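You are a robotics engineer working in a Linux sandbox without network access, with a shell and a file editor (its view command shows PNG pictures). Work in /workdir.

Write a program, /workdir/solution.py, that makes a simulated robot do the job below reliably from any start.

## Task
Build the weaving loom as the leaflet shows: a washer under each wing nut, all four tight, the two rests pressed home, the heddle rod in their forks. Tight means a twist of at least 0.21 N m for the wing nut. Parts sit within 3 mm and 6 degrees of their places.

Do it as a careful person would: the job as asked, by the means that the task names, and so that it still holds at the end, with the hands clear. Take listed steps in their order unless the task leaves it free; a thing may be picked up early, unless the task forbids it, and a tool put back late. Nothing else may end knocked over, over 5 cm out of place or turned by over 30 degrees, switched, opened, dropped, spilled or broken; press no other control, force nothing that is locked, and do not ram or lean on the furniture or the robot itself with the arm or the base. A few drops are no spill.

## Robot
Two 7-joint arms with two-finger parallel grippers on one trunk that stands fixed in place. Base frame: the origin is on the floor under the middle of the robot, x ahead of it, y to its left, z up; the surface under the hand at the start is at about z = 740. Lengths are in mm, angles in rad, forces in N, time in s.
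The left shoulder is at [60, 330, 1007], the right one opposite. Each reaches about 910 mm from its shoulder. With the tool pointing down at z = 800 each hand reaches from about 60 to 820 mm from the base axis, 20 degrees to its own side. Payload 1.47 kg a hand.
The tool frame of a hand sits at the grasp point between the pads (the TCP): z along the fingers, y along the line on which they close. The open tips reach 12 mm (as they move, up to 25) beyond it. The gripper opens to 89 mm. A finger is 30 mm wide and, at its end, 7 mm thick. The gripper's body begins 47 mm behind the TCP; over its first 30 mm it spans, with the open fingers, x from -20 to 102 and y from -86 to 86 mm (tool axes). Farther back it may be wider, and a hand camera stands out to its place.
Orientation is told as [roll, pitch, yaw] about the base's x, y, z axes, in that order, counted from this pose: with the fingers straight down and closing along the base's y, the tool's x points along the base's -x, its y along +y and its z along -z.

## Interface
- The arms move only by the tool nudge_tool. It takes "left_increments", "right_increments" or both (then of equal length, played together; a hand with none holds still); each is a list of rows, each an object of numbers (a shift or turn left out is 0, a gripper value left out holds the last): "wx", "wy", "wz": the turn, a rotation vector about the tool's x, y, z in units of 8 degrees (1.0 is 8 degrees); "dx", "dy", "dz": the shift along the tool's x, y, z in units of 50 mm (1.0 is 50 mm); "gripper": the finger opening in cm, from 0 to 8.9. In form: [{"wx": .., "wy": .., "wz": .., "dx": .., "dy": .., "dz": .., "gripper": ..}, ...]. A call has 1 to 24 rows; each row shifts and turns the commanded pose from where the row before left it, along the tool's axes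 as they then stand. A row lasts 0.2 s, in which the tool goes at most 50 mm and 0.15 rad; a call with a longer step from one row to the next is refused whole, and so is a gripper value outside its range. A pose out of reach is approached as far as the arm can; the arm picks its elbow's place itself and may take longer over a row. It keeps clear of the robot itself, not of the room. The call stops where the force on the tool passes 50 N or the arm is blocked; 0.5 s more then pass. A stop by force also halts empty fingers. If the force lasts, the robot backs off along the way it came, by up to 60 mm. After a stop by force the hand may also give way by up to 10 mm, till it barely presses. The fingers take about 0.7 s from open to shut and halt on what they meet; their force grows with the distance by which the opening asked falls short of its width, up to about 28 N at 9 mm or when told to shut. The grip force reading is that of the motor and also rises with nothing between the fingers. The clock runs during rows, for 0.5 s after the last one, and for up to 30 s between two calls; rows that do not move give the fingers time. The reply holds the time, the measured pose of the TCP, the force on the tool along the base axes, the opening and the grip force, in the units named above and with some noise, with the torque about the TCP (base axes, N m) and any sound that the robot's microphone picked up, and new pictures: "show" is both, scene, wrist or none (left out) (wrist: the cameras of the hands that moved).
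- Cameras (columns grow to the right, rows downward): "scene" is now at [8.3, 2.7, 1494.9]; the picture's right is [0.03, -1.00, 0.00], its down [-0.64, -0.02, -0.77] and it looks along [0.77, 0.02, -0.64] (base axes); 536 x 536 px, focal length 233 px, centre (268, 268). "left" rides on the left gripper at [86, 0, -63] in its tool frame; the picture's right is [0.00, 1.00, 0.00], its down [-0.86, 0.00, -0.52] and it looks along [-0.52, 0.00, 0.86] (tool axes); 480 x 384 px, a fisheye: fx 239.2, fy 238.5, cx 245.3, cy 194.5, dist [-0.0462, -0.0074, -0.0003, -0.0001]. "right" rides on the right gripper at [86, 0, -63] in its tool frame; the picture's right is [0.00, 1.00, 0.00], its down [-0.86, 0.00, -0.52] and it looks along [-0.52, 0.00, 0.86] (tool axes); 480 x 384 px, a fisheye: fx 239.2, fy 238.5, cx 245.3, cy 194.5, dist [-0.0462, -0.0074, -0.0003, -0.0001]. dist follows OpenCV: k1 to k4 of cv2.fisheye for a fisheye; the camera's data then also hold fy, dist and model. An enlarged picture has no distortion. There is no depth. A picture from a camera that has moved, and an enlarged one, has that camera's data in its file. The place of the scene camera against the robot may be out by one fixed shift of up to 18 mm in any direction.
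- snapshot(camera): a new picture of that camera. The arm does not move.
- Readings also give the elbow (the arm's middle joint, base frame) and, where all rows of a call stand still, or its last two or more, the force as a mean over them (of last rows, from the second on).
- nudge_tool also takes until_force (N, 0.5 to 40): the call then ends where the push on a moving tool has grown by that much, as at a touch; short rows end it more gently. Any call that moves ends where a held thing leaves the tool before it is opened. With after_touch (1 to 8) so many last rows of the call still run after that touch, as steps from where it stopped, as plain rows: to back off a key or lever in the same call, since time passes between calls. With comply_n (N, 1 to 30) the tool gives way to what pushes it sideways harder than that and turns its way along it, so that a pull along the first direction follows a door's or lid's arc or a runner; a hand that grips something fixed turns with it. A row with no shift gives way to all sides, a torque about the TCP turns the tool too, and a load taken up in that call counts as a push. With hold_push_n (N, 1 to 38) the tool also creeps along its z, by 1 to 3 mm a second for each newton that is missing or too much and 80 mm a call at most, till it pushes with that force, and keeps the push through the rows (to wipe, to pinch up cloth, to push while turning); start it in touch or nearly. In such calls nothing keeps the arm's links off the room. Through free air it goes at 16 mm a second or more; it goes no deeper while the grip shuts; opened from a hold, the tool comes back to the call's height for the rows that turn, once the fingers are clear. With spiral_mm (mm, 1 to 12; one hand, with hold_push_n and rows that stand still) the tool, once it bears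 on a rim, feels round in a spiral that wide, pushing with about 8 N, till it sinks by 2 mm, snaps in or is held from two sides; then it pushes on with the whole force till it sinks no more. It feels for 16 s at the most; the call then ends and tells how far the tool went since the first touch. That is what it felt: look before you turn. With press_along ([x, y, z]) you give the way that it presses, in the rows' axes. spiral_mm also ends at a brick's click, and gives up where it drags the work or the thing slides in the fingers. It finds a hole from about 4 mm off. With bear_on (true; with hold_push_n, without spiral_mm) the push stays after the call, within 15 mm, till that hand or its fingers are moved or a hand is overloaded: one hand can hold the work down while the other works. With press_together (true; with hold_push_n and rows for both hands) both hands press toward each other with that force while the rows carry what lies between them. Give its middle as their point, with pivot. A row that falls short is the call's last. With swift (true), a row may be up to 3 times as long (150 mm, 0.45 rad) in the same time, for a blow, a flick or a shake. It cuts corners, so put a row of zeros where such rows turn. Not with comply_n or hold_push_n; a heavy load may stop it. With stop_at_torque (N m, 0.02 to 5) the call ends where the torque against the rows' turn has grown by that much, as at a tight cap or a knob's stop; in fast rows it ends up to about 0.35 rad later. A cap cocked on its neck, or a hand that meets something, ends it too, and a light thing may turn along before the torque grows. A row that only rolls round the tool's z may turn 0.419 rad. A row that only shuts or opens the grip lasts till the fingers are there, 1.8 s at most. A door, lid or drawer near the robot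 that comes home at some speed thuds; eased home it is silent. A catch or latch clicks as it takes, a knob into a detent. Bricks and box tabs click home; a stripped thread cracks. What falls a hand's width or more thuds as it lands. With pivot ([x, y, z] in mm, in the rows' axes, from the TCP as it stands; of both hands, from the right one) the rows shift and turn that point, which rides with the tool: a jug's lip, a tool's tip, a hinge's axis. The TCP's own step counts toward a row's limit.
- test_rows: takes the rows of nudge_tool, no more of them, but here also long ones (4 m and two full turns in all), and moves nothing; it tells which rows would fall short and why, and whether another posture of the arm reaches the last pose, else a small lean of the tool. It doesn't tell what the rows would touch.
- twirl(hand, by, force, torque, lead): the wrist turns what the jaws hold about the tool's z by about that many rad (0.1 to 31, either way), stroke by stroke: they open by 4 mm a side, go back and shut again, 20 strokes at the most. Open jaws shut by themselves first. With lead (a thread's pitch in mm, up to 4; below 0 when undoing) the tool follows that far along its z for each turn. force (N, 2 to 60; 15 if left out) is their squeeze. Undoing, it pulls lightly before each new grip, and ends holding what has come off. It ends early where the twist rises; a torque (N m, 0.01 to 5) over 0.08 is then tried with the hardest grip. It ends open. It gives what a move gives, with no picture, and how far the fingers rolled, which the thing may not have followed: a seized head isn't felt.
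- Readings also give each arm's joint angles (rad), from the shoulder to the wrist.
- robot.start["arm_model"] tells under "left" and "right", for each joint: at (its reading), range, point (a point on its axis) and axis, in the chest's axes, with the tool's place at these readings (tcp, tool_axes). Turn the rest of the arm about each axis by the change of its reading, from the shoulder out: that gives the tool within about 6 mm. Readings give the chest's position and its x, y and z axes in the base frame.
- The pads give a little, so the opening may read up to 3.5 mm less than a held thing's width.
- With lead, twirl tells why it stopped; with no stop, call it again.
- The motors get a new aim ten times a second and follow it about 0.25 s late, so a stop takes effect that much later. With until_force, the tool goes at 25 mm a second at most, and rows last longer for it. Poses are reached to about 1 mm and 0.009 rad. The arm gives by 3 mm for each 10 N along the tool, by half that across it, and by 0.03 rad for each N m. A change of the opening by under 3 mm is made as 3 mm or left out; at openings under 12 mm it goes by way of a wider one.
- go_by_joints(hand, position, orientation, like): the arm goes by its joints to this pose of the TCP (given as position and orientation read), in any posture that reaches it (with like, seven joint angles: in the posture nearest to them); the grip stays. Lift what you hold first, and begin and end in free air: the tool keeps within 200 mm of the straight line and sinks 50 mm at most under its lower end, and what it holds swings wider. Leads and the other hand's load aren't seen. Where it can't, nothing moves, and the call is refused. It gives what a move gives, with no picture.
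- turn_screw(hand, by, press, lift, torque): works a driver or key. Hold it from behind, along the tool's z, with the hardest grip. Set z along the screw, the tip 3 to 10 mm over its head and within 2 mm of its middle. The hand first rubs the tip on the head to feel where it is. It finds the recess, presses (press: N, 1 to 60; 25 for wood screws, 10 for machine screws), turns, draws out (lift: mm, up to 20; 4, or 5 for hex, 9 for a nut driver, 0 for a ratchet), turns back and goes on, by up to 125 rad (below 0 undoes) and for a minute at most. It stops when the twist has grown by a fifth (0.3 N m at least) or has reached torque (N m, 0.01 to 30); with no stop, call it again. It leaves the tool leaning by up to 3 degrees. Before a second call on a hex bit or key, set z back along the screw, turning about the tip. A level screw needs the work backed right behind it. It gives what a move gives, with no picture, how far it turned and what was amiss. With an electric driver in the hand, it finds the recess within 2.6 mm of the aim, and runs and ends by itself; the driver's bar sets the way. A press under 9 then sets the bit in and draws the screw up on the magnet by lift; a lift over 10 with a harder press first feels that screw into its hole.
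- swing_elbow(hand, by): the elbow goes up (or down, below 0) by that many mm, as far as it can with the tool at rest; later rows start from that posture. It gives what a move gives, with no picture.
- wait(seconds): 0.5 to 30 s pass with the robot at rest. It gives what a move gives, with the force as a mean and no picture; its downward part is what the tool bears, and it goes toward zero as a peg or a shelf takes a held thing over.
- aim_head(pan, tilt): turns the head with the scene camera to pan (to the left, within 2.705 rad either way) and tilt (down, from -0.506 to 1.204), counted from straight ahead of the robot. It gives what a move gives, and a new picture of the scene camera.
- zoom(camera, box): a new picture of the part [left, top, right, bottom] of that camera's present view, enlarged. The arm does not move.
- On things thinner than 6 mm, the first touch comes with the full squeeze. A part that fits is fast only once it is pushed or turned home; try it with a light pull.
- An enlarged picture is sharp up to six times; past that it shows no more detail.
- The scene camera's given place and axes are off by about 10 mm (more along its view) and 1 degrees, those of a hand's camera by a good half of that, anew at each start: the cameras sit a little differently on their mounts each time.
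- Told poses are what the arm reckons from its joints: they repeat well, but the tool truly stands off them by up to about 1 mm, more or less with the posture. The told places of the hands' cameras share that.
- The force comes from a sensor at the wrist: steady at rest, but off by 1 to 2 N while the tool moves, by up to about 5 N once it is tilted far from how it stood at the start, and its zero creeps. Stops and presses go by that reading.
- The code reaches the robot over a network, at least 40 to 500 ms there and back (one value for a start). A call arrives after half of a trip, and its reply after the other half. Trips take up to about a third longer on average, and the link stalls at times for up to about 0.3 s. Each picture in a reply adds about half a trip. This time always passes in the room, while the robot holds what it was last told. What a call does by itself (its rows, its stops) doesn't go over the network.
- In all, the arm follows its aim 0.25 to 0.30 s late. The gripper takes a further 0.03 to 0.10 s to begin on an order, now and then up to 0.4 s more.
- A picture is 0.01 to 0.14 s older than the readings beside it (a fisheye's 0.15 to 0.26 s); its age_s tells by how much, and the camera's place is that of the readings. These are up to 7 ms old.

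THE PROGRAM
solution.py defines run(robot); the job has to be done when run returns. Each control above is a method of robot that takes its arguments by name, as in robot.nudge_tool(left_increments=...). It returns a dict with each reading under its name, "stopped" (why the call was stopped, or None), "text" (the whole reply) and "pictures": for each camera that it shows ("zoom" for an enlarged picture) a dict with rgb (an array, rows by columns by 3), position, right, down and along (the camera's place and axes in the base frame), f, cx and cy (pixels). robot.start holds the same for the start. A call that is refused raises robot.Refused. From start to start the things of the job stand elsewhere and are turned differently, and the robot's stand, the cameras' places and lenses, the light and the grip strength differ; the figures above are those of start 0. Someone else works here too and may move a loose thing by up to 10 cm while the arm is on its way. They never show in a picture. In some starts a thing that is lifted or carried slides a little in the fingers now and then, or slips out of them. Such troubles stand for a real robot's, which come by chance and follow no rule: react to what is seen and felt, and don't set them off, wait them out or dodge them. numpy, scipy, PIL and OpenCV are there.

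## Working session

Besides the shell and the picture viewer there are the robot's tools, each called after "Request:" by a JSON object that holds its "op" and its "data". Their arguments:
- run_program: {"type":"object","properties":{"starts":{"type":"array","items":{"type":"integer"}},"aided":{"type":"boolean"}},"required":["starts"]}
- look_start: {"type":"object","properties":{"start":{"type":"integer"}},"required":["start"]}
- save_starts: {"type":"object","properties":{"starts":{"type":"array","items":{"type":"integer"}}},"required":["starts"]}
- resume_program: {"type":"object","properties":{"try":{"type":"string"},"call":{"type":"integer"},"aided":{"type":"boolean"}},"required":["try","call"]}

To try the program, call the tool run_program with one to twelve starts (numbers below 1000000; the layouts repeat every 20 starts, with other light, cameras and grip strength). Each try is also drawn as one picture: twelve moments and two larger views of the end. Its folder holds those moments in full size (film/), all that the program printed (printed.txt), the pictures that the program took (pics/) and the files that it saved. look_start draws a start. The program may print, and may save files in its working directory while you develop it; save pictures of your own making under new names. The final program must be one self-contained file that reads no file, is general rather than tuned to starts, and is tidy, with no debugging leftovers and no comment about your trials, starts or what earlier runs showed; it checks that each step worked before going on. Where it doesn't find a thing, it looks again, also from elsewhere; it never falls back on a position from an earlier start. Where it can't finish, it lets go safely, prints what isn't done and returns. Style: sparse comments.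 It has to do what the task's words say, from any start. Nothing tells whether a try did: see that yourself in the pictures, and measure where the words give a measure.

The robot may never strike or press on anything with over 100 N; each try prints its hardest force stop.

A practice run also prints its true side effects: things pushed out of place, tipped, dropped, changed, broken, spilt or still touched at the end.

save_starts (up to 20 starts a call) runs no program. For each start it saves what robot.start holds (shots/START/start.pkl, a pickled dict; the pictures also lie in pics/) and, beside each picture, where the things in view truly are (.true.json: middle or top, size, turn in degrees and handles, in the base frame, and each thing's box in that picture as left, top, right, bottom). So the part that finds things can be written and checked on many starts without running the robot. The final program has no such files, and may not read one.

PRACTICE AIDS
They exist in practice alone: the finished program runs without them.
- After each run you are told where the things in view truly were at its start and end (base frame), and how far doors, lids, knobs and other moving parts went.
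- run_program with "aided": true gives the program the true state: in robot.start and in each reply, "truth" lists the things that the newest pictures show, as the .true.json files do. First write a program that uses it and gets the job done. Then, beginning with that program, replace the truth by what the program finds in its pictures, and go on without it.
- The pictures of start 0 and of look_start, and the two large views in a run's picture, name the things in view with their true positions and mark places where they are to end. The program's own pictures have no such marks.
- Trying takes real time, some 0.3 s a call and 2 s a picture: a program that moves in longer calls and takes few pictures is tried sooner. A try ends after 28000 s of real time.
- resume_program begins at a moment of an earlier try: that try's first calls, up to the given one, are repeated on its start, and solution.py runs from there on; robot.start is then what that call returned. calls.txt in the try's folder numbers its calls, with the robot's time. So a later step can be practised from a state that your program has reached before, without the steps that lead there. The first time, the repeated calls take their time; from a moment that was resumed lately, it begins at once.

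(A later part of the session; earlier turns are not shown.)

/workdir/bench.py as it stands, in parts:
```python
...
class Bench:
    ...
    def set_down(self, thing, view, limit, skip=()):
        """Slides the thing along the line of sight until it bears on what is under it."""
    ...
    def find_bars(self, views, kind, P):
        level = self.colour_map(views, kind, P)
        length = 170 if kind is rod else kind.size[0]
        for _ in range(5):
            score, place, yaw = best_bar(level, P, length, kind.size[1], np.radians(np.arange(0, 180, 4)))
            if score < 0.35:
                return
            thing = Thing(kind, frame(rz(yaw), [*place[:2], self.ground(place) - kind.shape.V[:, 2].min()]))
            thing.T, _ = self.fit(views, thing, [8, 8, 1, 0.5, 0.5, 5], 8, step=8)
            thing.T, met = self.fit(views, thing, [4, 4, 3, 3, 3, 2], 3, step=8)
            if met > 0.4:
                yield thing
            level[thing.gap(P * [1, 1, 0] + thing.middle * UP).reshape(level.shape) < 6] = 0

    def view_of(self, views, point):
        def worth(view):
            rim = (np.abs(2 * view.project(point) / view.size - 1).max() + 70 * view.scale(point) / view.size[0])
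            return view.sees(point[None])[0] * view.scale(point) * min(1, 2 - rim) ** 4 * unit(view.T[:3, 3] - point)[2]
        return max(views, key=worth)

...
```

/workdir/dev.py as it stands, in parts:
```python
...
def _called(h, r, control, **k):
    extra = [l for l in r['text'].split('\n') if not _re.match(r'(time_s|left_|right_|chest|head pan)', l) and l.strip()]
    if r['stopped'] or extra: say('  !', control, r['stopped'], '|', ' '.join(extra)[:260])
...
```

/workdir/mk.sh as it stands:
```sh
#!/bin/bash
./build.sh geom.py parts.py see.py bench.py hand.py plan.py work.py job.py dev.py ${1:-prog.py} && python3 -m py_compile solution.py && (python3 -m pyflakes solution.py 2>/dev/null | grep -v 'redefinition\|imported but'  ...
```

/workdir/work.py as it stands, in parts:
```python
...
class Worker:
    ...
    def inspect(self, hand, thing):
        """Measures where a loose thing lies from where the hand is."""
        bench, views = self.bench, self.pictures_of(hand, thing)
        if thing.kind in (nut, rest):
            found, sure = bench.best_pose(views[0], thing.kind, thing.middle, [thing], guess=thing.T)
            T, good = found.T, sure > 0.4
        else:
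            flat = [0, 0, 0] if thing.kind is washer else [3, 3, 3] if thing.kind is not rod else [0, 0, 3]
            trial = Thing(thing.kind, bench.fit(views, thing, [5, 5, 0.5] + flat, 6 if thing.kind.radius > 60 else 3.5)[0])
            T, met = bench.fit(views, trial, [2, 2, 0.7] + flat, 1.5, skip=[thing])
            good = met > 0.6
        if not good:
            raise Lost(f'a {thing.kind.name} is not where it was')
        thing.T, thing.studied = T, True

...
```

```bash
cd /workdir && python3 - <<'EOF'
s=open('dev.py').read()
s=s.replace("r'(time_s|left_|right_|chest|head pan)'","r'(time_s|left_|right_|chest|head pan|\\w+ joints allow)'")
open('dev.py','w').write(s)
s=open('bench.py').read()
s=s.replace('''            if met > 0.4:
                yield thing''','''            if met > 0.4:
                self.set_down(thing, self.view_of(views, thing.middle), 6)
                yield thing''')
open('bench.py','w').write(s)
s=open('work.py').read()
s=s.replace('''[5, 5, 0.5] + flat, 6 if thing.kind.radius > 60 else 3.5)[0])
''','''[5, 5, 1.5] + flat, 6 if thing.kind.radius > 60 else 3.5)[0])
            bench.set_down(trial, views[0], 4, [thing])
''')
open('work.py','w').write(s)
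EOF
./mk.sh
```

```text
(no output)
```

Request:
{"op": "run_program", "data": {"starts": [110,111,112]}}

```text
start 110: the program ran to its end; ended at 516 s after 428 calls; force stops 0; side effects: none; picture: runs/014_start110/film.png
truly, at the start (base frame, mm): loom rail middle [719.0, 199.0, 773.0], turned -115.0 degrees; warp beam middle [635.0, 471.0, 761.0], turned 177.0 degrees; warp beam middle [637.0, 589.0, 761.0], turned 152.0 degrees; steel washer middle [569.0, -75.0, 758.0], turned -90.0 degrees; steel washer middle [629.0, -75.0, 758.0], turned -90.0 degrees; steel washer middle [689.0, -75.0, 758.0], turned -90.0 degrees; heddle rod middle [679.0, -17.0, 760.0], turned -90.0 degrees; heddle rest middle [686.0, -263.0, 757.0], turned -48.0 degrees; heddle rest middle [585.0, -252.0, 757.0], turned 90.0 degrees; wing nut middle [756.0, -252.0, 754.0], turned -149.0 degrees; wing nut middle [606.0, -162.0, 754.0], turned 179.0 degrees; wing nut middle [607.0, -125.0, 754.0], turned 65.0 degrees; wing nut middle [653.0, -210.0, 754.0], turned 112.0 degrees; loom rail middle [538.0, 267.0, 773.0], turned -87.0 degrees; pompom kit box middle [344.0, -609.0, 758.0], turned 3.0 degrees; yarn skein middle [349.0, -699.0, 759.0], turned 4.0 degrees
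truly, at the end (base frame, mm): loom rail middle [728.0, 239.0, 773.0], turned 90.0 degrees; warp beam middle [634.0, 356.0, 781.0], turned -180.0 degrees; warp beam middle [637.0, 121.0, 781.0], turned -180.0 degrees; steel washer middle [729.0, 121.0, 786.0], turned -120.0 degrees; steel washer middle [727.0, 357.0, 786.0], turned -89.0 degrees; steel washer middle [542.0, 356.0, 786.0], turned -92.0 degrees; steel washer middle [545.0, 120.0, 786.0], turned -31.0 degrees; heddle rod middle [679.0, -17.0, 760.0], turned -90.0 degrees; heddle rest middle [686.0, -263.0, 757.0], turned -48.0 degrees; heddle rest middle [585.0, -252.0, 757.0], turned 90.0 degrees; wing nut middle [756.0, -252.0, 754.0], turned -149.0 degrees; wing nut middle [606.0, -162.0, 754.0], turned 179.0 degrees; wing nut middle [607.0, -125.0, 754.0], turned 65.0 degrees; wing nut middle [653.0, -210.0, 754.0], turned 112.0 degrees; loom rail middle [543.0, 238.0, 773.0], turned -89.0 degrees; work board middle [689.0, 170.0, 751.0], turned -90.0 degrees

start 111: the program ran to its end; ended at 429 s after 262 calls; force stops 0; side effects: loom beam0 is still touched; picture: runs/014_start111/film.png
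truly, at the start (base frame, mm): loom rail middle [692.0, 120.0, 773.0], turned -87.0 degrees; warp beam middle [659.0, 335.0, 761.0], turned 0.0 degrees; warp beam middle [612.0, 478.0, 761.0], turned -50.0 degrees; steel washer middle [569.0, -175.0, 758.0], turned -90.0 degrees; heddle rod middle [679.0, -117.0, 760.0], turned -90.0 degrees; heddle rest middle [559.0, -302.0, 776.0], turned 71.0 degrees; heddle rest middle [622.0, -253.0, 757.0], turned -109.0 degrees; wing nut middle [774.0, -268.0, 755.0], turned 172.0 degrees; wing nut middle [641.0, -301.0, 754.0], turned 4.0 degrees; loom rail middle [523.0, 66.0, 773.0], turned -115.0 degrees
truly, at the end (base frame, mm): loom rail middle [713.0, 49.0, 773.0], turned -90.0 degrees; warp beam middle [620.0, 121.0, 832.0], turned 0.0 degrees; warp beam middle [612.0, 478.0, 761.0], turned -50.0 degrees; steel washer middle [569.0, -175.0, 758.0], turned -90.0 degrees; steel washer middle [629.0, -175.0, 758.0], turned -90.0 degrees; heddle rod middle [679.0, -117.0, 760.0], turned -90.0 degrees; heddle rest middle [559.0, -302.0, 776.0], turned 71.0 degrees; heddle rest middle [622.0, -253.0, 757.0], turned -109.0 degrees; wing nut middle [773.0, -268.0, 755.0], turned 172.0 degrees; wing nut middle [632.0, -367.0, 752.0], turned 101.0 degrees; wing nut middle [641.0, -301.0, 754.0], turned 4.0 degrees; loom rail middle [529.0, 49.0, 773.0], turned -90.0 degrees; work board middle [689.0, 70.0, 751.0], turned -90.0 degrees; pompom kit box middle [344.0, -709.0, 758.0], turned 3.0 degrees; leaflet middle [972.0, 70.0, 873.0], turned -90.0 degrees; yarn skein middle [349.0, -799.0, 759.0], turned 4.0 degrees
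)
    ~~~~~~~~~~~^^^^^^
  File "solution.py", line 1598, in g
    try: return f(self, hand, *a)
                ~^^^^^^^^^^^^^^^^
  File "solution.py", line 1286, in regard
    raise Lost(f'the {thing.kind.name} is not to be seen in the hand')
<run_path>.Lost: the beam is not to be seen in the hand

start 112: the program ran to its end; ended at 113 s after 62 calls; force stops 0; side effects: none; picture: runs/014_start112/film.png
truly, at the start (base frame, mm): loom rail middle [639.0, 265.0, 773.0], turned 0.0 degrees; warp beam middle [641.0, 331.0, 761.0], turned 9.0 degrees; warp beam middle [564.0, 488.0, 761.0], turned 86.0 degrees; steel washer middle [519.0, -175.0, 758.0], turned -90.0 degrees; steel washer middle [579.0, -175.0, 758.0], turned -90.0 degrees; heddle rod middle [629.0, -117.0, 760.0], turned -90.0 degrees; heddle rest middle [523.0, -261.0, 757.0], turned 161.0 degrees; heddle rest middle [617.0, -352.0, 757.0], turned 58.0 degrees; wing nut middle [718.0, -269.0, 755.0], turned -125.0 degrees; wing nut middle [739.0, -209.0, 754.0], turned -133.0 degrees; wing nut middle [607.0, -294.0, 754.0], turned -101.0 degrees; wing nut middle [696.0, -357.0, 754.0], turned -126.0 degrees; loom rail middle [509.0, 65.0, 773.0], turned 123.0 degrees; work board middle [639.0, 70.0, 751.0], turned -90.0 degrees
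truly, at the end (base frame, mm): loom rail middle [640.0, 265.0, 773.0], turned 0.0 degrees; warp beam middle [641.0, 331.0, 761.0], turned 9.0 degrees; warp beam middle [564.0, 488.0, 761.0], turned 86.0 degrees; steel washer middle [519.0, -175.0, 758.0], turned -90.0 degrees; steel washer middle [579.0, -175.0, 758.0], turned -90.0 degrees; steel washer middle [639.0, -175.0, 758.0], turned -90.0 degrees; heddle rod middle [629.0, -117.0, 760.0], turned -90.0 degrees; heddle rest middle [523.0, -261.0, 757.0], turned 161.0 degrees; heddle rest middle [617.0, -352.0, 757.0], turned 58.0 degrees; wing nut middle [718.0, -269.0, 755.0], turned -125.0 degrees; wing nut middle [607.0, -294.0, 754.0], turned -101.0 degrees; wing nut middle [696.0, -357.0, 754.0], turned -126.0 degrees; loom rail middle [509.0, 65.0, 773.0], turned 123.0 degrees; work board middle [639.0, 70.0, 751.0], turned -90.0 degrees; pompom kit box middle [294.0, -709.0, 758.0], turned 3.0 degrees; blue baby t-shirt middle [932.0, 419.0, 778.0], its own corners (two of the hem, then the upper outer ends) [[885.0, 379.0, 746.0], [913.0, 395.0, 746.0], [1012.0, 367.0, 750.0], [894.0, 509.0, 745.0]], the middle of its top edge [1012.0, 461.0, 751.0], 23% lying open
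^^^^^^^^^^^^^^^^^^^^^^^^^^^^^^^^^^^^^^^^^
  File "solution.py", line 929, in insist
    raise Trouble(f'the {self.name} hand was stopped: {stopped}')
<run_path>.Trouble: the left hand was stopped: stopped in row 6 (left hand): the held thing left the tool; the commanded pose is now the measured one
```

```bash
cd /workdir; tail -n +14 runs/014_start110/dev.log | cut -c1-190
```

```text
  50.0 #48 choose_site
  50.0 #48 site [634.75 240.11 749.  ]
  50.0 #48 SAVED stock
  50.0 #48 lay_rails
  50.0 #48  fetch <rail [718.4 201.  749.3] yaw 64.7 tilt 0.7> ..
  50.0 #48   first_carry <rail [718.4 201.  749.3] yaw 64.7 tilt 0.7> .. .. -> (<left c0.6 w32+14 p0/r-1->p0 [727. 240. 749.]> True) 0.1s
  72.3 #54   inspect v28 l <rail [718.8 200.9 748.6] yaw 64.7 tilt 0.1> d [ 0.1 -0.3 -0.7 -1.2 -0.3 -0. ] met 0.97
  72.3 #54   take <rail [718.8 200.9 748.6] yaw 64.7 tilt 0.1> <left c0.1 w32+14 p-0/r-0->p-0 [727. 240. 749.]>
  80.7 #60    lower -0.21 miss [0.64 0.39] F [-0.4  0.2  0.3] w 46.1
  82.3 #61    grip 0 32.0
  84.1 #64    regard v30 l w 32.0 [-0.7  0.  28. ] yaw 0.1 tilt 179.9 d [-0.2  0.2 -0.3 -0.2 -0.   0.1] met 0.89
  84.1 #64  put <left c0.1 w32+14 p-0/r-0->p-0 [727. 240. 749.]> 0.35
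  91.5 #69   regard v32 l w 32.0 [-1. -0. 28.] yaw 0.1 tilt 179.8 d [-0.3  0.   0.   0.1  0.2 -0. ] met 0.94
 100.0 #75   lower -0.56 miss [ 0.96 -0.06] F [0.1 0.1 1.7] w 32.0
 103.0 #79   inspect v34 l <rail [728.1 239.6 748.4] yaw -89.7 tilt 0.2> d [ 0.6  0.4  0.9 -0.3 -0.2  0. ] met 0.92
 103.0 #79  fetch <rail [537.8 268.8 749. ] yaw 93.1 tilt 0.1> ..
 103.0 #79   first_carry <rail [537.8 268.8 749. ] yaw 93.1 tilt 0.1> .. .. -> (<left c0.6 w32+14 p0/r0->p-0 [543. 240. 749.]> True) 0.1s
 108.2 #84   inspect v36 l <rail [538.1 267.9 748.7] yaw 93.1 tilt 0.2> d [-0.9 -0.3 -0.3 -0.   0.2 -0.1] met 0.93
 108.2 #84   take <rail [538.1 267.9 748.7] yaw 93.1 tilt 0.2> <left c0.1 w32+14 p0/r0->p-0 [543. 240. 749.]>
 116.5 #90    lower -0.47 miss [-0.46  0.5 ] F [-0.3  0.2  0.5] w 45.4
 117.5 #91    grip 0 32.0
 119.3 #94    regard v38 l w 32.0 [ 0.3  0.1 27.9] yaw 179.9 tilt 179.4 d [ 0.1  0.6 -0.5  0.4 -0.2 -0.1] met 0.89
 119.3 #94  put <left c0.1 w32+14 p0/r0->p-0 [543. 240. 749.]> 0.35
 121.0 #97   regard v40 l w 32.0 [ 0.4  0.1 27.8] yaw 179.9 tilt 179.5 d [-0.1 -0.   0.1 -0.1  0.1 -0. ] met 0.96
 129.8 #103     ! nudge_tool stopped in row 7 (left hand): the force on the tool changed by as much as was asked; the commanded pose now lies on the row's line, as far along as the tool got 
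 129.8 #103   lower -0.43 miss [0.84 0.31] F [-0.1  0.3  0.8] w 32.0
 132.8 #107   inspect v42 l <rail [543.8 240.5 748.4] yaw 90.1 tilt 0.2> d [ 0.  -0.3 -0.2 -0.   0.4 -0. ] met 0.93
 132.8 #107 true_rails
 144.8 #117  measure_rails -> [[0.71, 2.11], [-0.9, 2.12]] 0.5s
 144.8 #117  fetch <rail [543.4 240.7 748.8] yaw 90.1 tilt 0.0> ..
 144.8 #117   first_carry <rail [543.4 240.7 748.8] yaw 90.1 tilt 0.0> .. .. -> (<left c0.6 w32+14 p-0/r-0->p-0 [544. 239. 749.]> True) 0.1s
 150.0 #122   inspect v48 l <rail [543.9 240.4 748.4] yaw 90.1 tilt 0.2> d [-0.3 -0.5 -0.4 -0.   0.3 -0.1] met 0.96
 150.0 #122   take <rail [543.9 240.4 748.4] yaw 90.1 tilt 0.2> <left c0.1 w32+14 p0/r-0->p-0 [544. 239. 749.]>
 158.2 #128    lower 0.35 miss [-0.68  0.14] F [-0.3  0.   0.7] w 46.1
 159.8 #129    grip 0 32.0
 161.6 #132    regard v50 l w 32.0 [ 0.5  0.  28.5] yaw -179.9 tilt 179.5 d [-0.1  0.8  0.   0.5 -0.3  0. ] met 0.95
 161.6 #132  put <left c0.1 w32+14 p0/r-0->p-0 [544. 239. 749.]> 0.30
 163.3 #135   regard v52 l w 32.0 [ 0.5  0.  28.4] yaw -179.9 tilt 179.5 d [-0.  -0.   0.  -0.   0.1 -0. ] met 0.96
 172.2 #141     ! nudge_tool stopped in row 7 (left hand): the force on the tool changed by as much as was asked; the commanded pose now lies on the row's line, as far along as the tool got 
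 172.2 #141   lower -0.54 miss [-0.7   0.09] F [-0.8  0.4  1.3] w 32.0
 175.2 #145   inspect v54 l <rail [543.1 238.8 748.6] yaw 90.6 tilt 0.2> d [ 0.1 -0.3  0.   0.4  0.3 -0.1] met 0.94
 187.2 #155  measure_rails -> [[-1.34, 1.04], [-0.31, 1.04]] 0.7s
 187.2 #155  fetch <rail [542.9 239.5 748.8] yaw 90.8 tilt 0.0> ..
 187.2 #155   first_carry <rail [542.9 239.5 748.8] yaw 90.8 tilt 0.0> .. .. -> (<left c0.6 w32+14 p0/r-0->p-0 [544. 238. 749.]> True) 0.1s
 192.4 #160   inspect v60 l <rail [543.1 238.9 748.6] yaw 90.6 tilt 0.2> d [-0.6 -0.2 -0.2  0.1  0.3 -0.3] met 0.94
 192.4 #160   take <rail [543.1 238.9 748.6] yaw 90.6 tilt 0.2> <left c0.1 w32+14 p0/r0->p-0 [544. 238. 749.]>
 198.7 #164    lower 0.02 miss [-0.75 -0.23] F [-0.6  0.2  0.9] w 45.4
 199.7 #165    grip 0 32.0
 201.5 #168    regard v62 l w 32.0 [-0.5  0.  28.2] yaw -179.9 tilt 179.4 d [ 0.1  0.9 -0.   1.  -0.3 -0. ] met 0.94
 201.5 #168  put <left c0.1 w32+14 p0/r0->p-0 [544. 238. 749.]> 0.30
 203.2 #171   regard v64 l w 32.0 [-0.6 -0.  28.2] yaw -179.9 tilt 179.5 d [ 0.1 -0.  -0.  -0.2 -0.   0. ] met 0.95
 211.7 #177   lower -0.61 miss [0.54 0.77] F [-0.5  0.6  0.5] w 32.0
 214.8 #181   inspect v66 l <rail [544.8 239.  748.6] yaw 90.5 tilt 0.2> d [-0.3 -0.5  1.2 -0.   0.4 -0.1] met 0.94
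 226.9 #191  measure_rails -> [[0.27, 0.7], [0.94, 0.7]] 0.6s
 226.9 #191  fetch <rail [544.3 239.5 748.7] yaw 90.6 tilt 0.1> ..
 226.9 #191   first_carry <rail [544.3 239.5 748.7] yaw 90.6 tilt 0.1> .. .. -> (<left c0.6 w32+14 p0/r-0->p-0 [544. 239. 749.]> True) 0.1s
 232.0 #196   inspect v72 l <rail [544.5 239.2 748.4] yaw 90.6 tilt 0.2> d [-0.2 -0.2 -0.3  0.1  0.3 -0.1] met 0.96
 232.0 #196   take <rail [544.5 239.2 748.4] yaw 90.6 tilt 0.2> <left c0.1 w32+14 p0/r-0->p-0 [544. 239. 749.]>
 239.2 #201    lower 0.42 miss [0.69 0.13] F [-0.3 -0.1  0.8] w 46.4
 240.5 #202    grip 0 32.0
 242.3 #205    regard v74 l w 32.0 [ 0.5  0.  28.2] yaw -179.8 tilt 179.7 d [-1.  -0.7  0.1  0.2 -0.2 -0.2] met 0.95
 242.3 #205  put <left c0.1 w32+14 p0/r-0->p-0 [544. 239. 749.]> 0.30
 244.0 #208   regard v76 l w 32.0 [ 0.5  0.  28.1] yaw -179.8 tilt 179.7 d [-0.1 -0.   0.1 -0.1  0.1 -0. ] met 0.95
 253.0 #214     ! nudge_tool stopped in row 7 (left hand): the force on the tool changed by as much as was asked; the commanded pose now lies on the row's line, as far along as the tool got 
 253.0 #214   lower -0.70 miss [-0.26 -0.47] F [-0.3  0.   1.4] w 32.0
 256.0 #218   inspect v78 l <rail [543.6 238.6 748.7] yaw 90.5 tilt 0.1> d [ 0.  -0.4  0.5 -0.4  0.7  0.1] met 0.93
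 268.0 #228  measure_rails -> [[-0.61, 0.47], [0.55, 0.48]] 0.5s
 268.0 #228 SAVED rails
 268.0 #228 lay_beam 0
 268.0 #228  fetch <beam [634.5 472.4 749.3] yaw -2.6 tilt 0.2> ..
 268.0 #228   first_carry <beam [634.5 472.4 749.3] yaw -2.6 tilt 0.2> .. .. -> (<left c0.5 w30+14 p0/r-0->p-0 [634. 358. 769.]> True) 0.3s
 272.7 #233   inspect v84 l <beam [634.4 472.7 748.5] yaw -2.6 tilt 0.2> d [-0.2  0.4 -0.8 -0.4 -0.1  0. ] met 1.00
 272.7 #233   take <beam [634.4 472.7 748.5] yaw -2.6 tilt 0.2> <left c0.0 w30+14 p-0/r0->p-0 [634. 358. 769.]>
 281.0 #239    lower 0.25 miss [-0.66  0.24] F [-0.5  0.3  1.1] w 43.5
 282.0 #240    grip 0 30.1
 283.8 #243    regard v86 l w 30.1 [ 0.4 -0.1 27.8] yaw -0.1 tilt 179.7 d [-0.2  0.7 -0.3 -0.1  0.3 -0. ] met 1.00
 288.1 #248  regard v88 l w 30.1 [ 0.4 -0.1 27.8] yaw -0.1 tilt 179.9 d [-0.   0.1  0.1  0.4  0.1 -0.1] met 0.99
 288.1 #250  refit [-0.01 -0.48  0.02] 0.96
 288.1 #250  refit [ 0. -0. -0.] 0.0
 297.0 #257  lower -0.05 miss [-0.24  0.35] F [-0.4  0.2  0.5] w 30.1
 299.6 #258  lower -0.15 miss [-0.14 -0.65] F [-1.4  0.1  3. ] w 30.1
 302.6 #260 lay_beam 1
 302.6 #260  fetch <beam [636.6 590.  749.2] yaw 151.5 tilt 0.2> ..
 302.6 #260   first_carry <beam [636.6 590.  749.2] yaw 151.5 tilt 0.2> .. .. -> (<left c0.5 w30+14 p-0/r0->p-0 [636. 122. 769.]> True) 0.2s
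 307.2 #265   inspect v92 l <beam [636.5 590.7 748.7] yaw 151.5 tilt 0.2> d [ 0.4 -0.6 -0.5  0.  -0.   0.1] met 1.00
 307.2 #265   take <beam [636.5 590.7 748.7] yaw 151.5 tilt 0.2> <left c0.0 w30+14 p0/r0->p-0 [636. 122. 769.]>
 315.6 #271    lower 0.18 miss [-0.19 -0.1 ] F [-0.4  0.2  1.1] w 44.2
 316.6 #272    grip 0 30.1
 318.5 #275    regard v94 l w 30.1 [ 0.4 -0.1 27.5] yaw -179.7 tilt 179.8 d [-0.2  0.4 -0.3  0.3 -0.1  0.2] met 0.99
 323.6 #280  regard v96 l w 30.1 [ 0.5 -0.2 27.5] yaw -179.7 tilt 179.6 d [-0.1 -0.1 -0.1 -0.4  0.1  0. ] met 0.97
 323.6 #282  refit [-0.07 -0.01  0.12] 0.96
 323.6 #282  refit [-0.19  0.17  0.01] 1.0
 332.7 #289  lower -0.49 miss [-0.19  0.08] F [-0.3  0.4  0.1] w 30.1
 335.3 #290  lower -0.19 miss [ 0.11 -0.02] F [-0.8  0.5  1.6] w 30.1
 338.3 #292 SAVED beams
 338.3 #292 put_washer 0
 338.3 #292  fetch <washer [629.5 -74.7 756. ] yaw 0.0 tilt 0.0> ..
 338.3 #292   first_carry <washer [629.5 -74.7 756. ] yaw 0.0 tilt 0.0> .. .. -> (<left c0.6 w18+14 p0/r-0->p0 [727. 358. 791.]> True) 0.6s
 345.6 #296   inspect v100 l <washer [629.7 -73.  756.6] yaw 0.0 tilt 0.0> d [ 0.1  1.7  0.5 -0.   0.  -0. ] met 0.82
 345.6 #296   take <washer [629.7 -73.  756.6] yaw 0.0 tilt 0.0> <left c1.3 w18+6 p-0/r-0->p0 [727. 358. 791.]>
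 354.1 #302    lower 0.65 miss [ 0.14 -0.03] F [-0.7  0.2  1. ] w 23.0
 355.2 #303    grip 0 17.9
 357.0 #305    regard v101 l w 17.9 [ 0.5 -0.1 22.9] yaw 0.5 tilt 179.6 d [ 0.5 -0.4  0.4 -0.  -0.3 -0.9] met 0.88
 365.0 #312  sight v102 0 left [727.24 358.43 796.19] d [ 0.64  0.22 -0.4 ] met 0.48
 365.0 #313  regard v104 l w 17.9 [ 0.4 -0.1 22.9] yaw 0.1 tilt 179.6 d [-0.1  0.  -0.1 -0.   0.1  0.8] met 0.92
 373.0 #319  lower -0.22 miss [-0.   -0.67] F [-0.4  0.3  1.3] w 17.9
 375.9 #321 put_washer 1
 375.9 #321  fetch <washer [569.2 -74.7 756. ] yaw 0.0 tilt 0.0> ..
 375.9 #321   first_carry <washer [569.2 -74.7 756. ] yaw 0.0 tilt 0.0> .. .. -> (<left c0.7 w18+14 p0/r-0->p0 [729. 122. 790.]> True) 0.7s
 383.2 #325   inspect v105 l <washer [569.8 -73.2 756.7] yaw 0.0 tilt 0.0> d [ 0.6  1.5  0.7 -0.   0.  -0. ] met 0.87
 383.2 #325   take <washer [569.8 -73.2 756.7] yaw 0.0 tilt 0.0> <left c1.4 w18+6 p0/r-0->p0 [729. 122. 790.]>
 391.6 #331    lower 0.31 miss [0.49 0.15] F [-0.7  0.1  0.9] w 24.0
 392.6 #332    grip 0 17.9
 394.4 #334    regard v106 l w 17.9 [-0.1 -0.1 22.7] yaw 0.3 tilt 179.7 d [ 0.2  0.3  0.1  0.  -0.3 -1.1] met 0.92
 402.6 #341  sight v107 1 left [729.19 122.42 795.87] d [ 0.61 -0.01 -0.3 ] met 0.56
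 402.6 #342  regard v109 l w 17.9 [-0.2 -0.2 22.8] yaw 0.7 tilt 179.8 d [-0.1  0.  -0.2 -0.1  0.1 -0.7] met 0.99
 410.0 #348    ! nudge_tool stopped in row 3 (left hand): the force on the tool changed by as much as was asked; the commanded pose now lies on the row's line, as far along as the tool got |
 410.0 #348  lower 5.22 miss [ 0.32 -0.11] F [-1.1  0.3  0.9] w 17.9
 416.6 #354  sight v110 1 left [729.2  122.52 796.03] d [0.01 0.09 0.15] met 0.57
 416.6 #355  regard v112 l w 17.9 [-0.2 -0.2 22.7] yaw 0.3 tilt 179.5 d [-0.  -0.   0.1 -0.7  0.8  0.6] met 0.98
 421.6 #358  lower 0.46 miss [ 0.25 -0.55] F [-0.6  0.4  1.2] w 17.9
 424.5 #360 put_washer 2
 424.5 #360  fetch <washer [690.  -74.6 756. ] yaw 0.0 tilt 0.0> ..
 424.5 #360   first_carry <washer [690.  -74.6 756. ] yaw 0.0 tilt 0.0> .. .. -> (<left c2.7 w18+14 p14/r-0->p14 [542. 357. 790.]> True) 0.7s
 431.5 #364   inspect v113 l <washer [689.5 -72.7 756.1] yaw 0.0 tilt 0.0> d [-0.5  1.8  0.1 -0.   0.   0. ] met 0.89
 431.5 #364   take <washer [689.5 -72.7 756.1] yaw 0.0 tilt 0.0> <left c3.3 w18+6 p14/r-0->p14 [542. 357. 790.]>
 437.6 #368    lower 0.03 miss [-0.02  0.14] F [-0.8  0.3  1.3] w 24.0
 438.6 #369    grip 0 17.9
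 440.4 #371    regard v114 l w 17.9 [-11.4  -0.1  21.7] yaw -0.5 tilt 166.2 d [ 0.6  0.3  0.9 -0.2 -0.5  0.2] met 0.94
 449.4 #378  sight v115 2 left [542.05 357.19 796.21] d [0.07 0.27 0.2 ] met 0.74
 449.4 #379  regard v117 l w 17.9 [-11.5  -0.1  21.9] yaw -1.4 tilt 166.0 d [-0.1 -0.  -0.2  0.2  0.3  1.6] met 0.92
 456.9 #385    ! nudge_tool stopped in row 3 (left hand): the force on the tool changed by as much as was asked; the commanded pose now lies on the row's line, as far along as the tool got |
 456.9 #385  lower 5.70 miss [-0.27 -0.75] F [-1.3  0.5  1.4] w 17.9
 463.5 #391  sight v118 2 left [541.91 357.11 796.96] d [-0.14 -0.08  0.75] met 0.75
 463.5 #392  regard v120 l w 17.9 [-11.5  -0.1  21.8] yaw -2.3 tilt 167.4 d [ 0.  -0.   0.  -0.1 -2.4  1.4] met 0.95
 468.7 #395  lower 0.33 miss [ 0.32 -0.37] F [-0.9  0.6  1.3] w 17.9
 471.5 #397 put_washer 3
 471.5 #397  fetch <washer [750.4 -74.6 756. ] yaw 0.0 tilt 0.0> ..
 471.5 #397   first_carry <washer [750.4 -74.6 756. ] yaw 0.0 tilt 0.0> .. .. -> (<right c2.4 w18+14 p14/r-0->p14 [544. 121. 791.]> True) 1.3s
 484.2 #403   inspect v121 r <washer [748.7 -74.3 756.2] yaw 0.0 tilt 0.0> d [-1.7  0.3  0.2  0.  -0.  -0. ] met 0.69
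 484.2 #403   take <washer [748.7 -74.3 756.2] yaw 0.0 tilt 0.0> <right c1.9 w18+14 p14/r-0->p14 [544. 121. 791.]>
 492.4 #409    lower -0.93 miss [ 0.24 -0.29] F [-0.5 -0.1  0.2] w 32.0
 493.8 #410    grip 0 17.9
 495.7 #412    regard v122 r w 17.9 [-10.7   0.   19.9] yaw 0.1 tilt 165.6 d [ 1.4 -0.2  2.1 -0.  -0.2 -0. ] met 0.85
 505.4 #419  sight v123 3 right [545.81 120.63 798.27] d [ 1.44 -0.49  1.16] met 0.80
 505.4 #420  regard v125 r w 17.9 [-10.6   0.   19.8] yaw -0.8 tilt 165.8 d [ 0.1 -0.   0.2 -0.1 -0.3  1.6] met 0.91
 513.5 #426  lower 0.32 miss [ 0.16 -0.71] F [-0.7  0.2  0.1] w 17.9
 516.3 #428 SAVED washers
 516.3 #428 END real 1724 cpu 48
```

```bash
cd /workdir && grep -v '^ \|^Tra' runs/014_start111/dev.log | tail -n +14 | cut -c1-190; grep -v '^ \|^Tra' runs/014_start112/dev.log | head -0;  head -28 runs/014_start112/dev.log | cut -c1-200; grep '^ *[0-9]' runs/014_start111/dev.log | tail -22 | cut -c1-190
```

```text
   0.0 #0 prepare
  68.7 #48  stock board [639.39  70.61 749.     0.     0.    -0.12] [ 0.33  0.24 -0.26 -0.19  0.14  0.33] [ 2.9  -0.4  14.21 -0.09 -0.01 -0.21]
  68.7 #48      <rail [637.7 265.7 749.5] yaw -0.0 tilt 0.2> False
  68.7 #48      <rail [508.8  65.9 749.2] yaw 122.5 tilt 0.1> False
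  68.7 #48      <beam [640.2 331.5 749.3] yaw 8.5 tilt 0.2> False
  68.7 #48      <beam [563.  489.5 749.4] yaw 86.1 tilt 1.1> False
  68.7 #48      <heddle rod [ 628.8 -116.3  760.2] yaw -0.1 tilt 0.3> False
  68.7 #48      <wing nut [ 700.9 -360.3  760.4] yaw 57.3 tilt 120.6> False
  68.7 #48      <wing nut [ 725.5 -273.2  756.2] yaw 54.7 tilt 98.5> False
  68.7 #48      <wing nut [ 613.8 -294.8  758.7] yaw 80.4 tilt 114.2> False
  68.7 #48      <wing nut [ 744.7 -213.5  757.7] yaw 47.4 tilt 112.9> False
  68.7 #48      <rest [ 605.  -344.8  757.2] yaw -121.9 tilt 90.1> False
  68.7 #48      <rest [ 518.4 -272.1  758. ] yaw -19.1 tilt 91.5> False
  68.7 #48 choose_site
  68.7 #48 site [584.43 100.68 749.  ]
  68.7 #48 SAVED stock
  68.7 #48 lay_rails
  68.7 #48  fetch <rail [637.7 265.7 749.5] yaw -0.0 tilt 0.2> ..
  68.7 #48   first_carry <rail [637.7 265.7 749.5] yaw -0.0 tilt 0.2> .. .. -> (<left c0.5 w32+14 p0/r-0->p0 [676. 101. 749.]> True) 0.1s
  96.9 #54   inspect v28 l <rail [638.4 265.3 748.9] yaw -0.0 tilt 0.2> d [ 0.7 -0.4 -0.6 -0.  -0.7  0. ] met 0.90
  96.9 #54   take <rail [638.4 265.3 748.9] yaw -0.0 tilt 0.2> <left c0.0 w32+14 p-0/r-0->p-0 [676. 101. 749.]>
 109.0 #60    lower -0.24 miss [-0.99  0.09] F [0.1 0.2 0.2] w 46.1
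 110.6 #61    grip 0 32.0
 112.6 #62      ! nudge_tool stopped in row 6 (left hand): the held thing left the tool; the commanded pose is now the measured one | stopped in row 6 (left hand): the held thing left the tool; the co
 112.6 #62 Traceback (most recent call last):
  File "solution.py", line 1647, in run
    try: main(Counting(robot))
         ~~~~^^^^^^^^^^^^^^^^^
 336.9 #207   inspect v72 r <rail [528.3  48.9 747.6] yaw 90.8 tilt 0.4> d [-0.9  1.1 -0.8  0.7 -0.6 -0.2] met 0.95
 336.9 #207   take <rail [528.3  48.9 747.6] yaw 90.8 tilt 0.4> <right c0.0 w32+14 p0/r-0->p-0 [529.  49. 749.]>
 348.4 #213    lower 0.00 miss [-0.11  0.53] F [0.  0.6 0.6] w 45.6
 349.9 #214    grip 0 32.0
 352.1 #217    regard v74 r w 32.0 [-0.5  0.  28.9] yaw -0.0 tilt 179.7 d [-0.1 -0.1 -0.7 -0.4  0.1 -0.2] met 0.87
 352.1 #217  put <right c0.0 w32+14 p0/r-0->p-0 [529.  49. 749.]> 0.30
 357.3 #220   regard v76 r w 32.0 [-0.5  0.1 28.9] yaw -0.1 tilt 179.7 d [ 0.  -0.  -0.   0.1 -0.   0.1] met 0.91
 371.6 #226   lower -1.91 miss [-0.49  0.17] F [ 0.   0.7 -0.8] w 32.0
 375.3 #230   inspect v78 r <rail [528.   48.8 747.2] yaw 90.3 tilt 0.2> d [-0.3  0.4  0.   0.4  0.1  0. ] met 0.95
 397.1 #242  measure_rails -> [[-0.35, 1.07], [0.02, 1.07]] 0.8s
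 397.1 #242 SAVED rails
 397.1 #242 lay_beam 0
 397.1 #242  fetch <beam [658.1 335.7 749.1] yaw 0.1 tilt 0.1> ..
 397.1 #242   first_carry <beam [658.1 335.7 749.1] yaw 0.1 tilt 0.1> .. .. -> (<left c0.5 w30+14 p0/r-0->p0 [620. 168. 769.]> True) 0.3s
 405.1 #247   inspect v84 l <beam [658.  336.  748.3] yaw 0.1 tilt 0.3> d [-0.1  0.2 -0.9 -0.2 -0.6  0. ] met 0.97
 405.1 #247   take <beam [658.  336.  748.3] yaw 0.1 tilt 0.3> <left c0.6 w30+14 p0/r-0->p-0 [620. 168. 769.]>
 416.7 #253    lower -0.02 miss [ 0.59 -0.56] F [0.8 0.5 0.3] w 43.5
 418.5 #254    grip 0 30.1
 420.7 #257    regard v86 l w 30.1 [-0.1 -0.  30.3] yaw -0.2 tilt 179.5 d [ 0.6 -0.2 -0.3 -0.5  0.6  0. ] met 0.99
 427.0 #262  regard v88 l w 30.1 [-0.1 -0.  30.3] yaw -0.2 tilt 179.5 d [0. 0. 0. 0. 0. 0.] met 0.35
 427.0 #262 Traceback (most recent call last):
 427.0 #262 END real 1234 cpu 46
```

```bash
cd /workdir && ls && wc -l *.py
```

```text
__pycache__
base.py
bench.py
build.sh
cal1.py
cal2.py
cal3.py
cal4.py
cal5.py
dev.py
devfit.py
fing.py
fit_nut.py
fit_rest.py
geom.py
hand.py
job.py
kin.py
mk.sh
mont.py
parts.py
pics
plan.py
prog.py
runs
see.py
shots
showlog.py
solution.py
start0
t_cal.py
t_col.py
t_det.py
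t_mos.py
t_nut.py
t_plan.py
tmp
work.py
    63 base.py
   159 bench.py
    25 cal1.py
    25 cal2.py
    16 cal3.py
    26 cal4.py
    27 cal5.py
   118 dev.py
    71 devfit.py
    24 fing.py
    33 fit_nut.py
    37 fit_rest.py
   308 geom.py
   269 hand.py
   176 job.py
    23 kin.py
    18 mont.py
   114 parts.py
   184 plan.py
     8 prog.py
   139 see.py
    14 showlog.py
  1657 solution.py
    22 t_cal.py
    34 t_col.py
    45 t_det.py
    30 t_mos.py
    15 t_nut.py
    24 t_plan.py
   189 work.py
  3893 total
```

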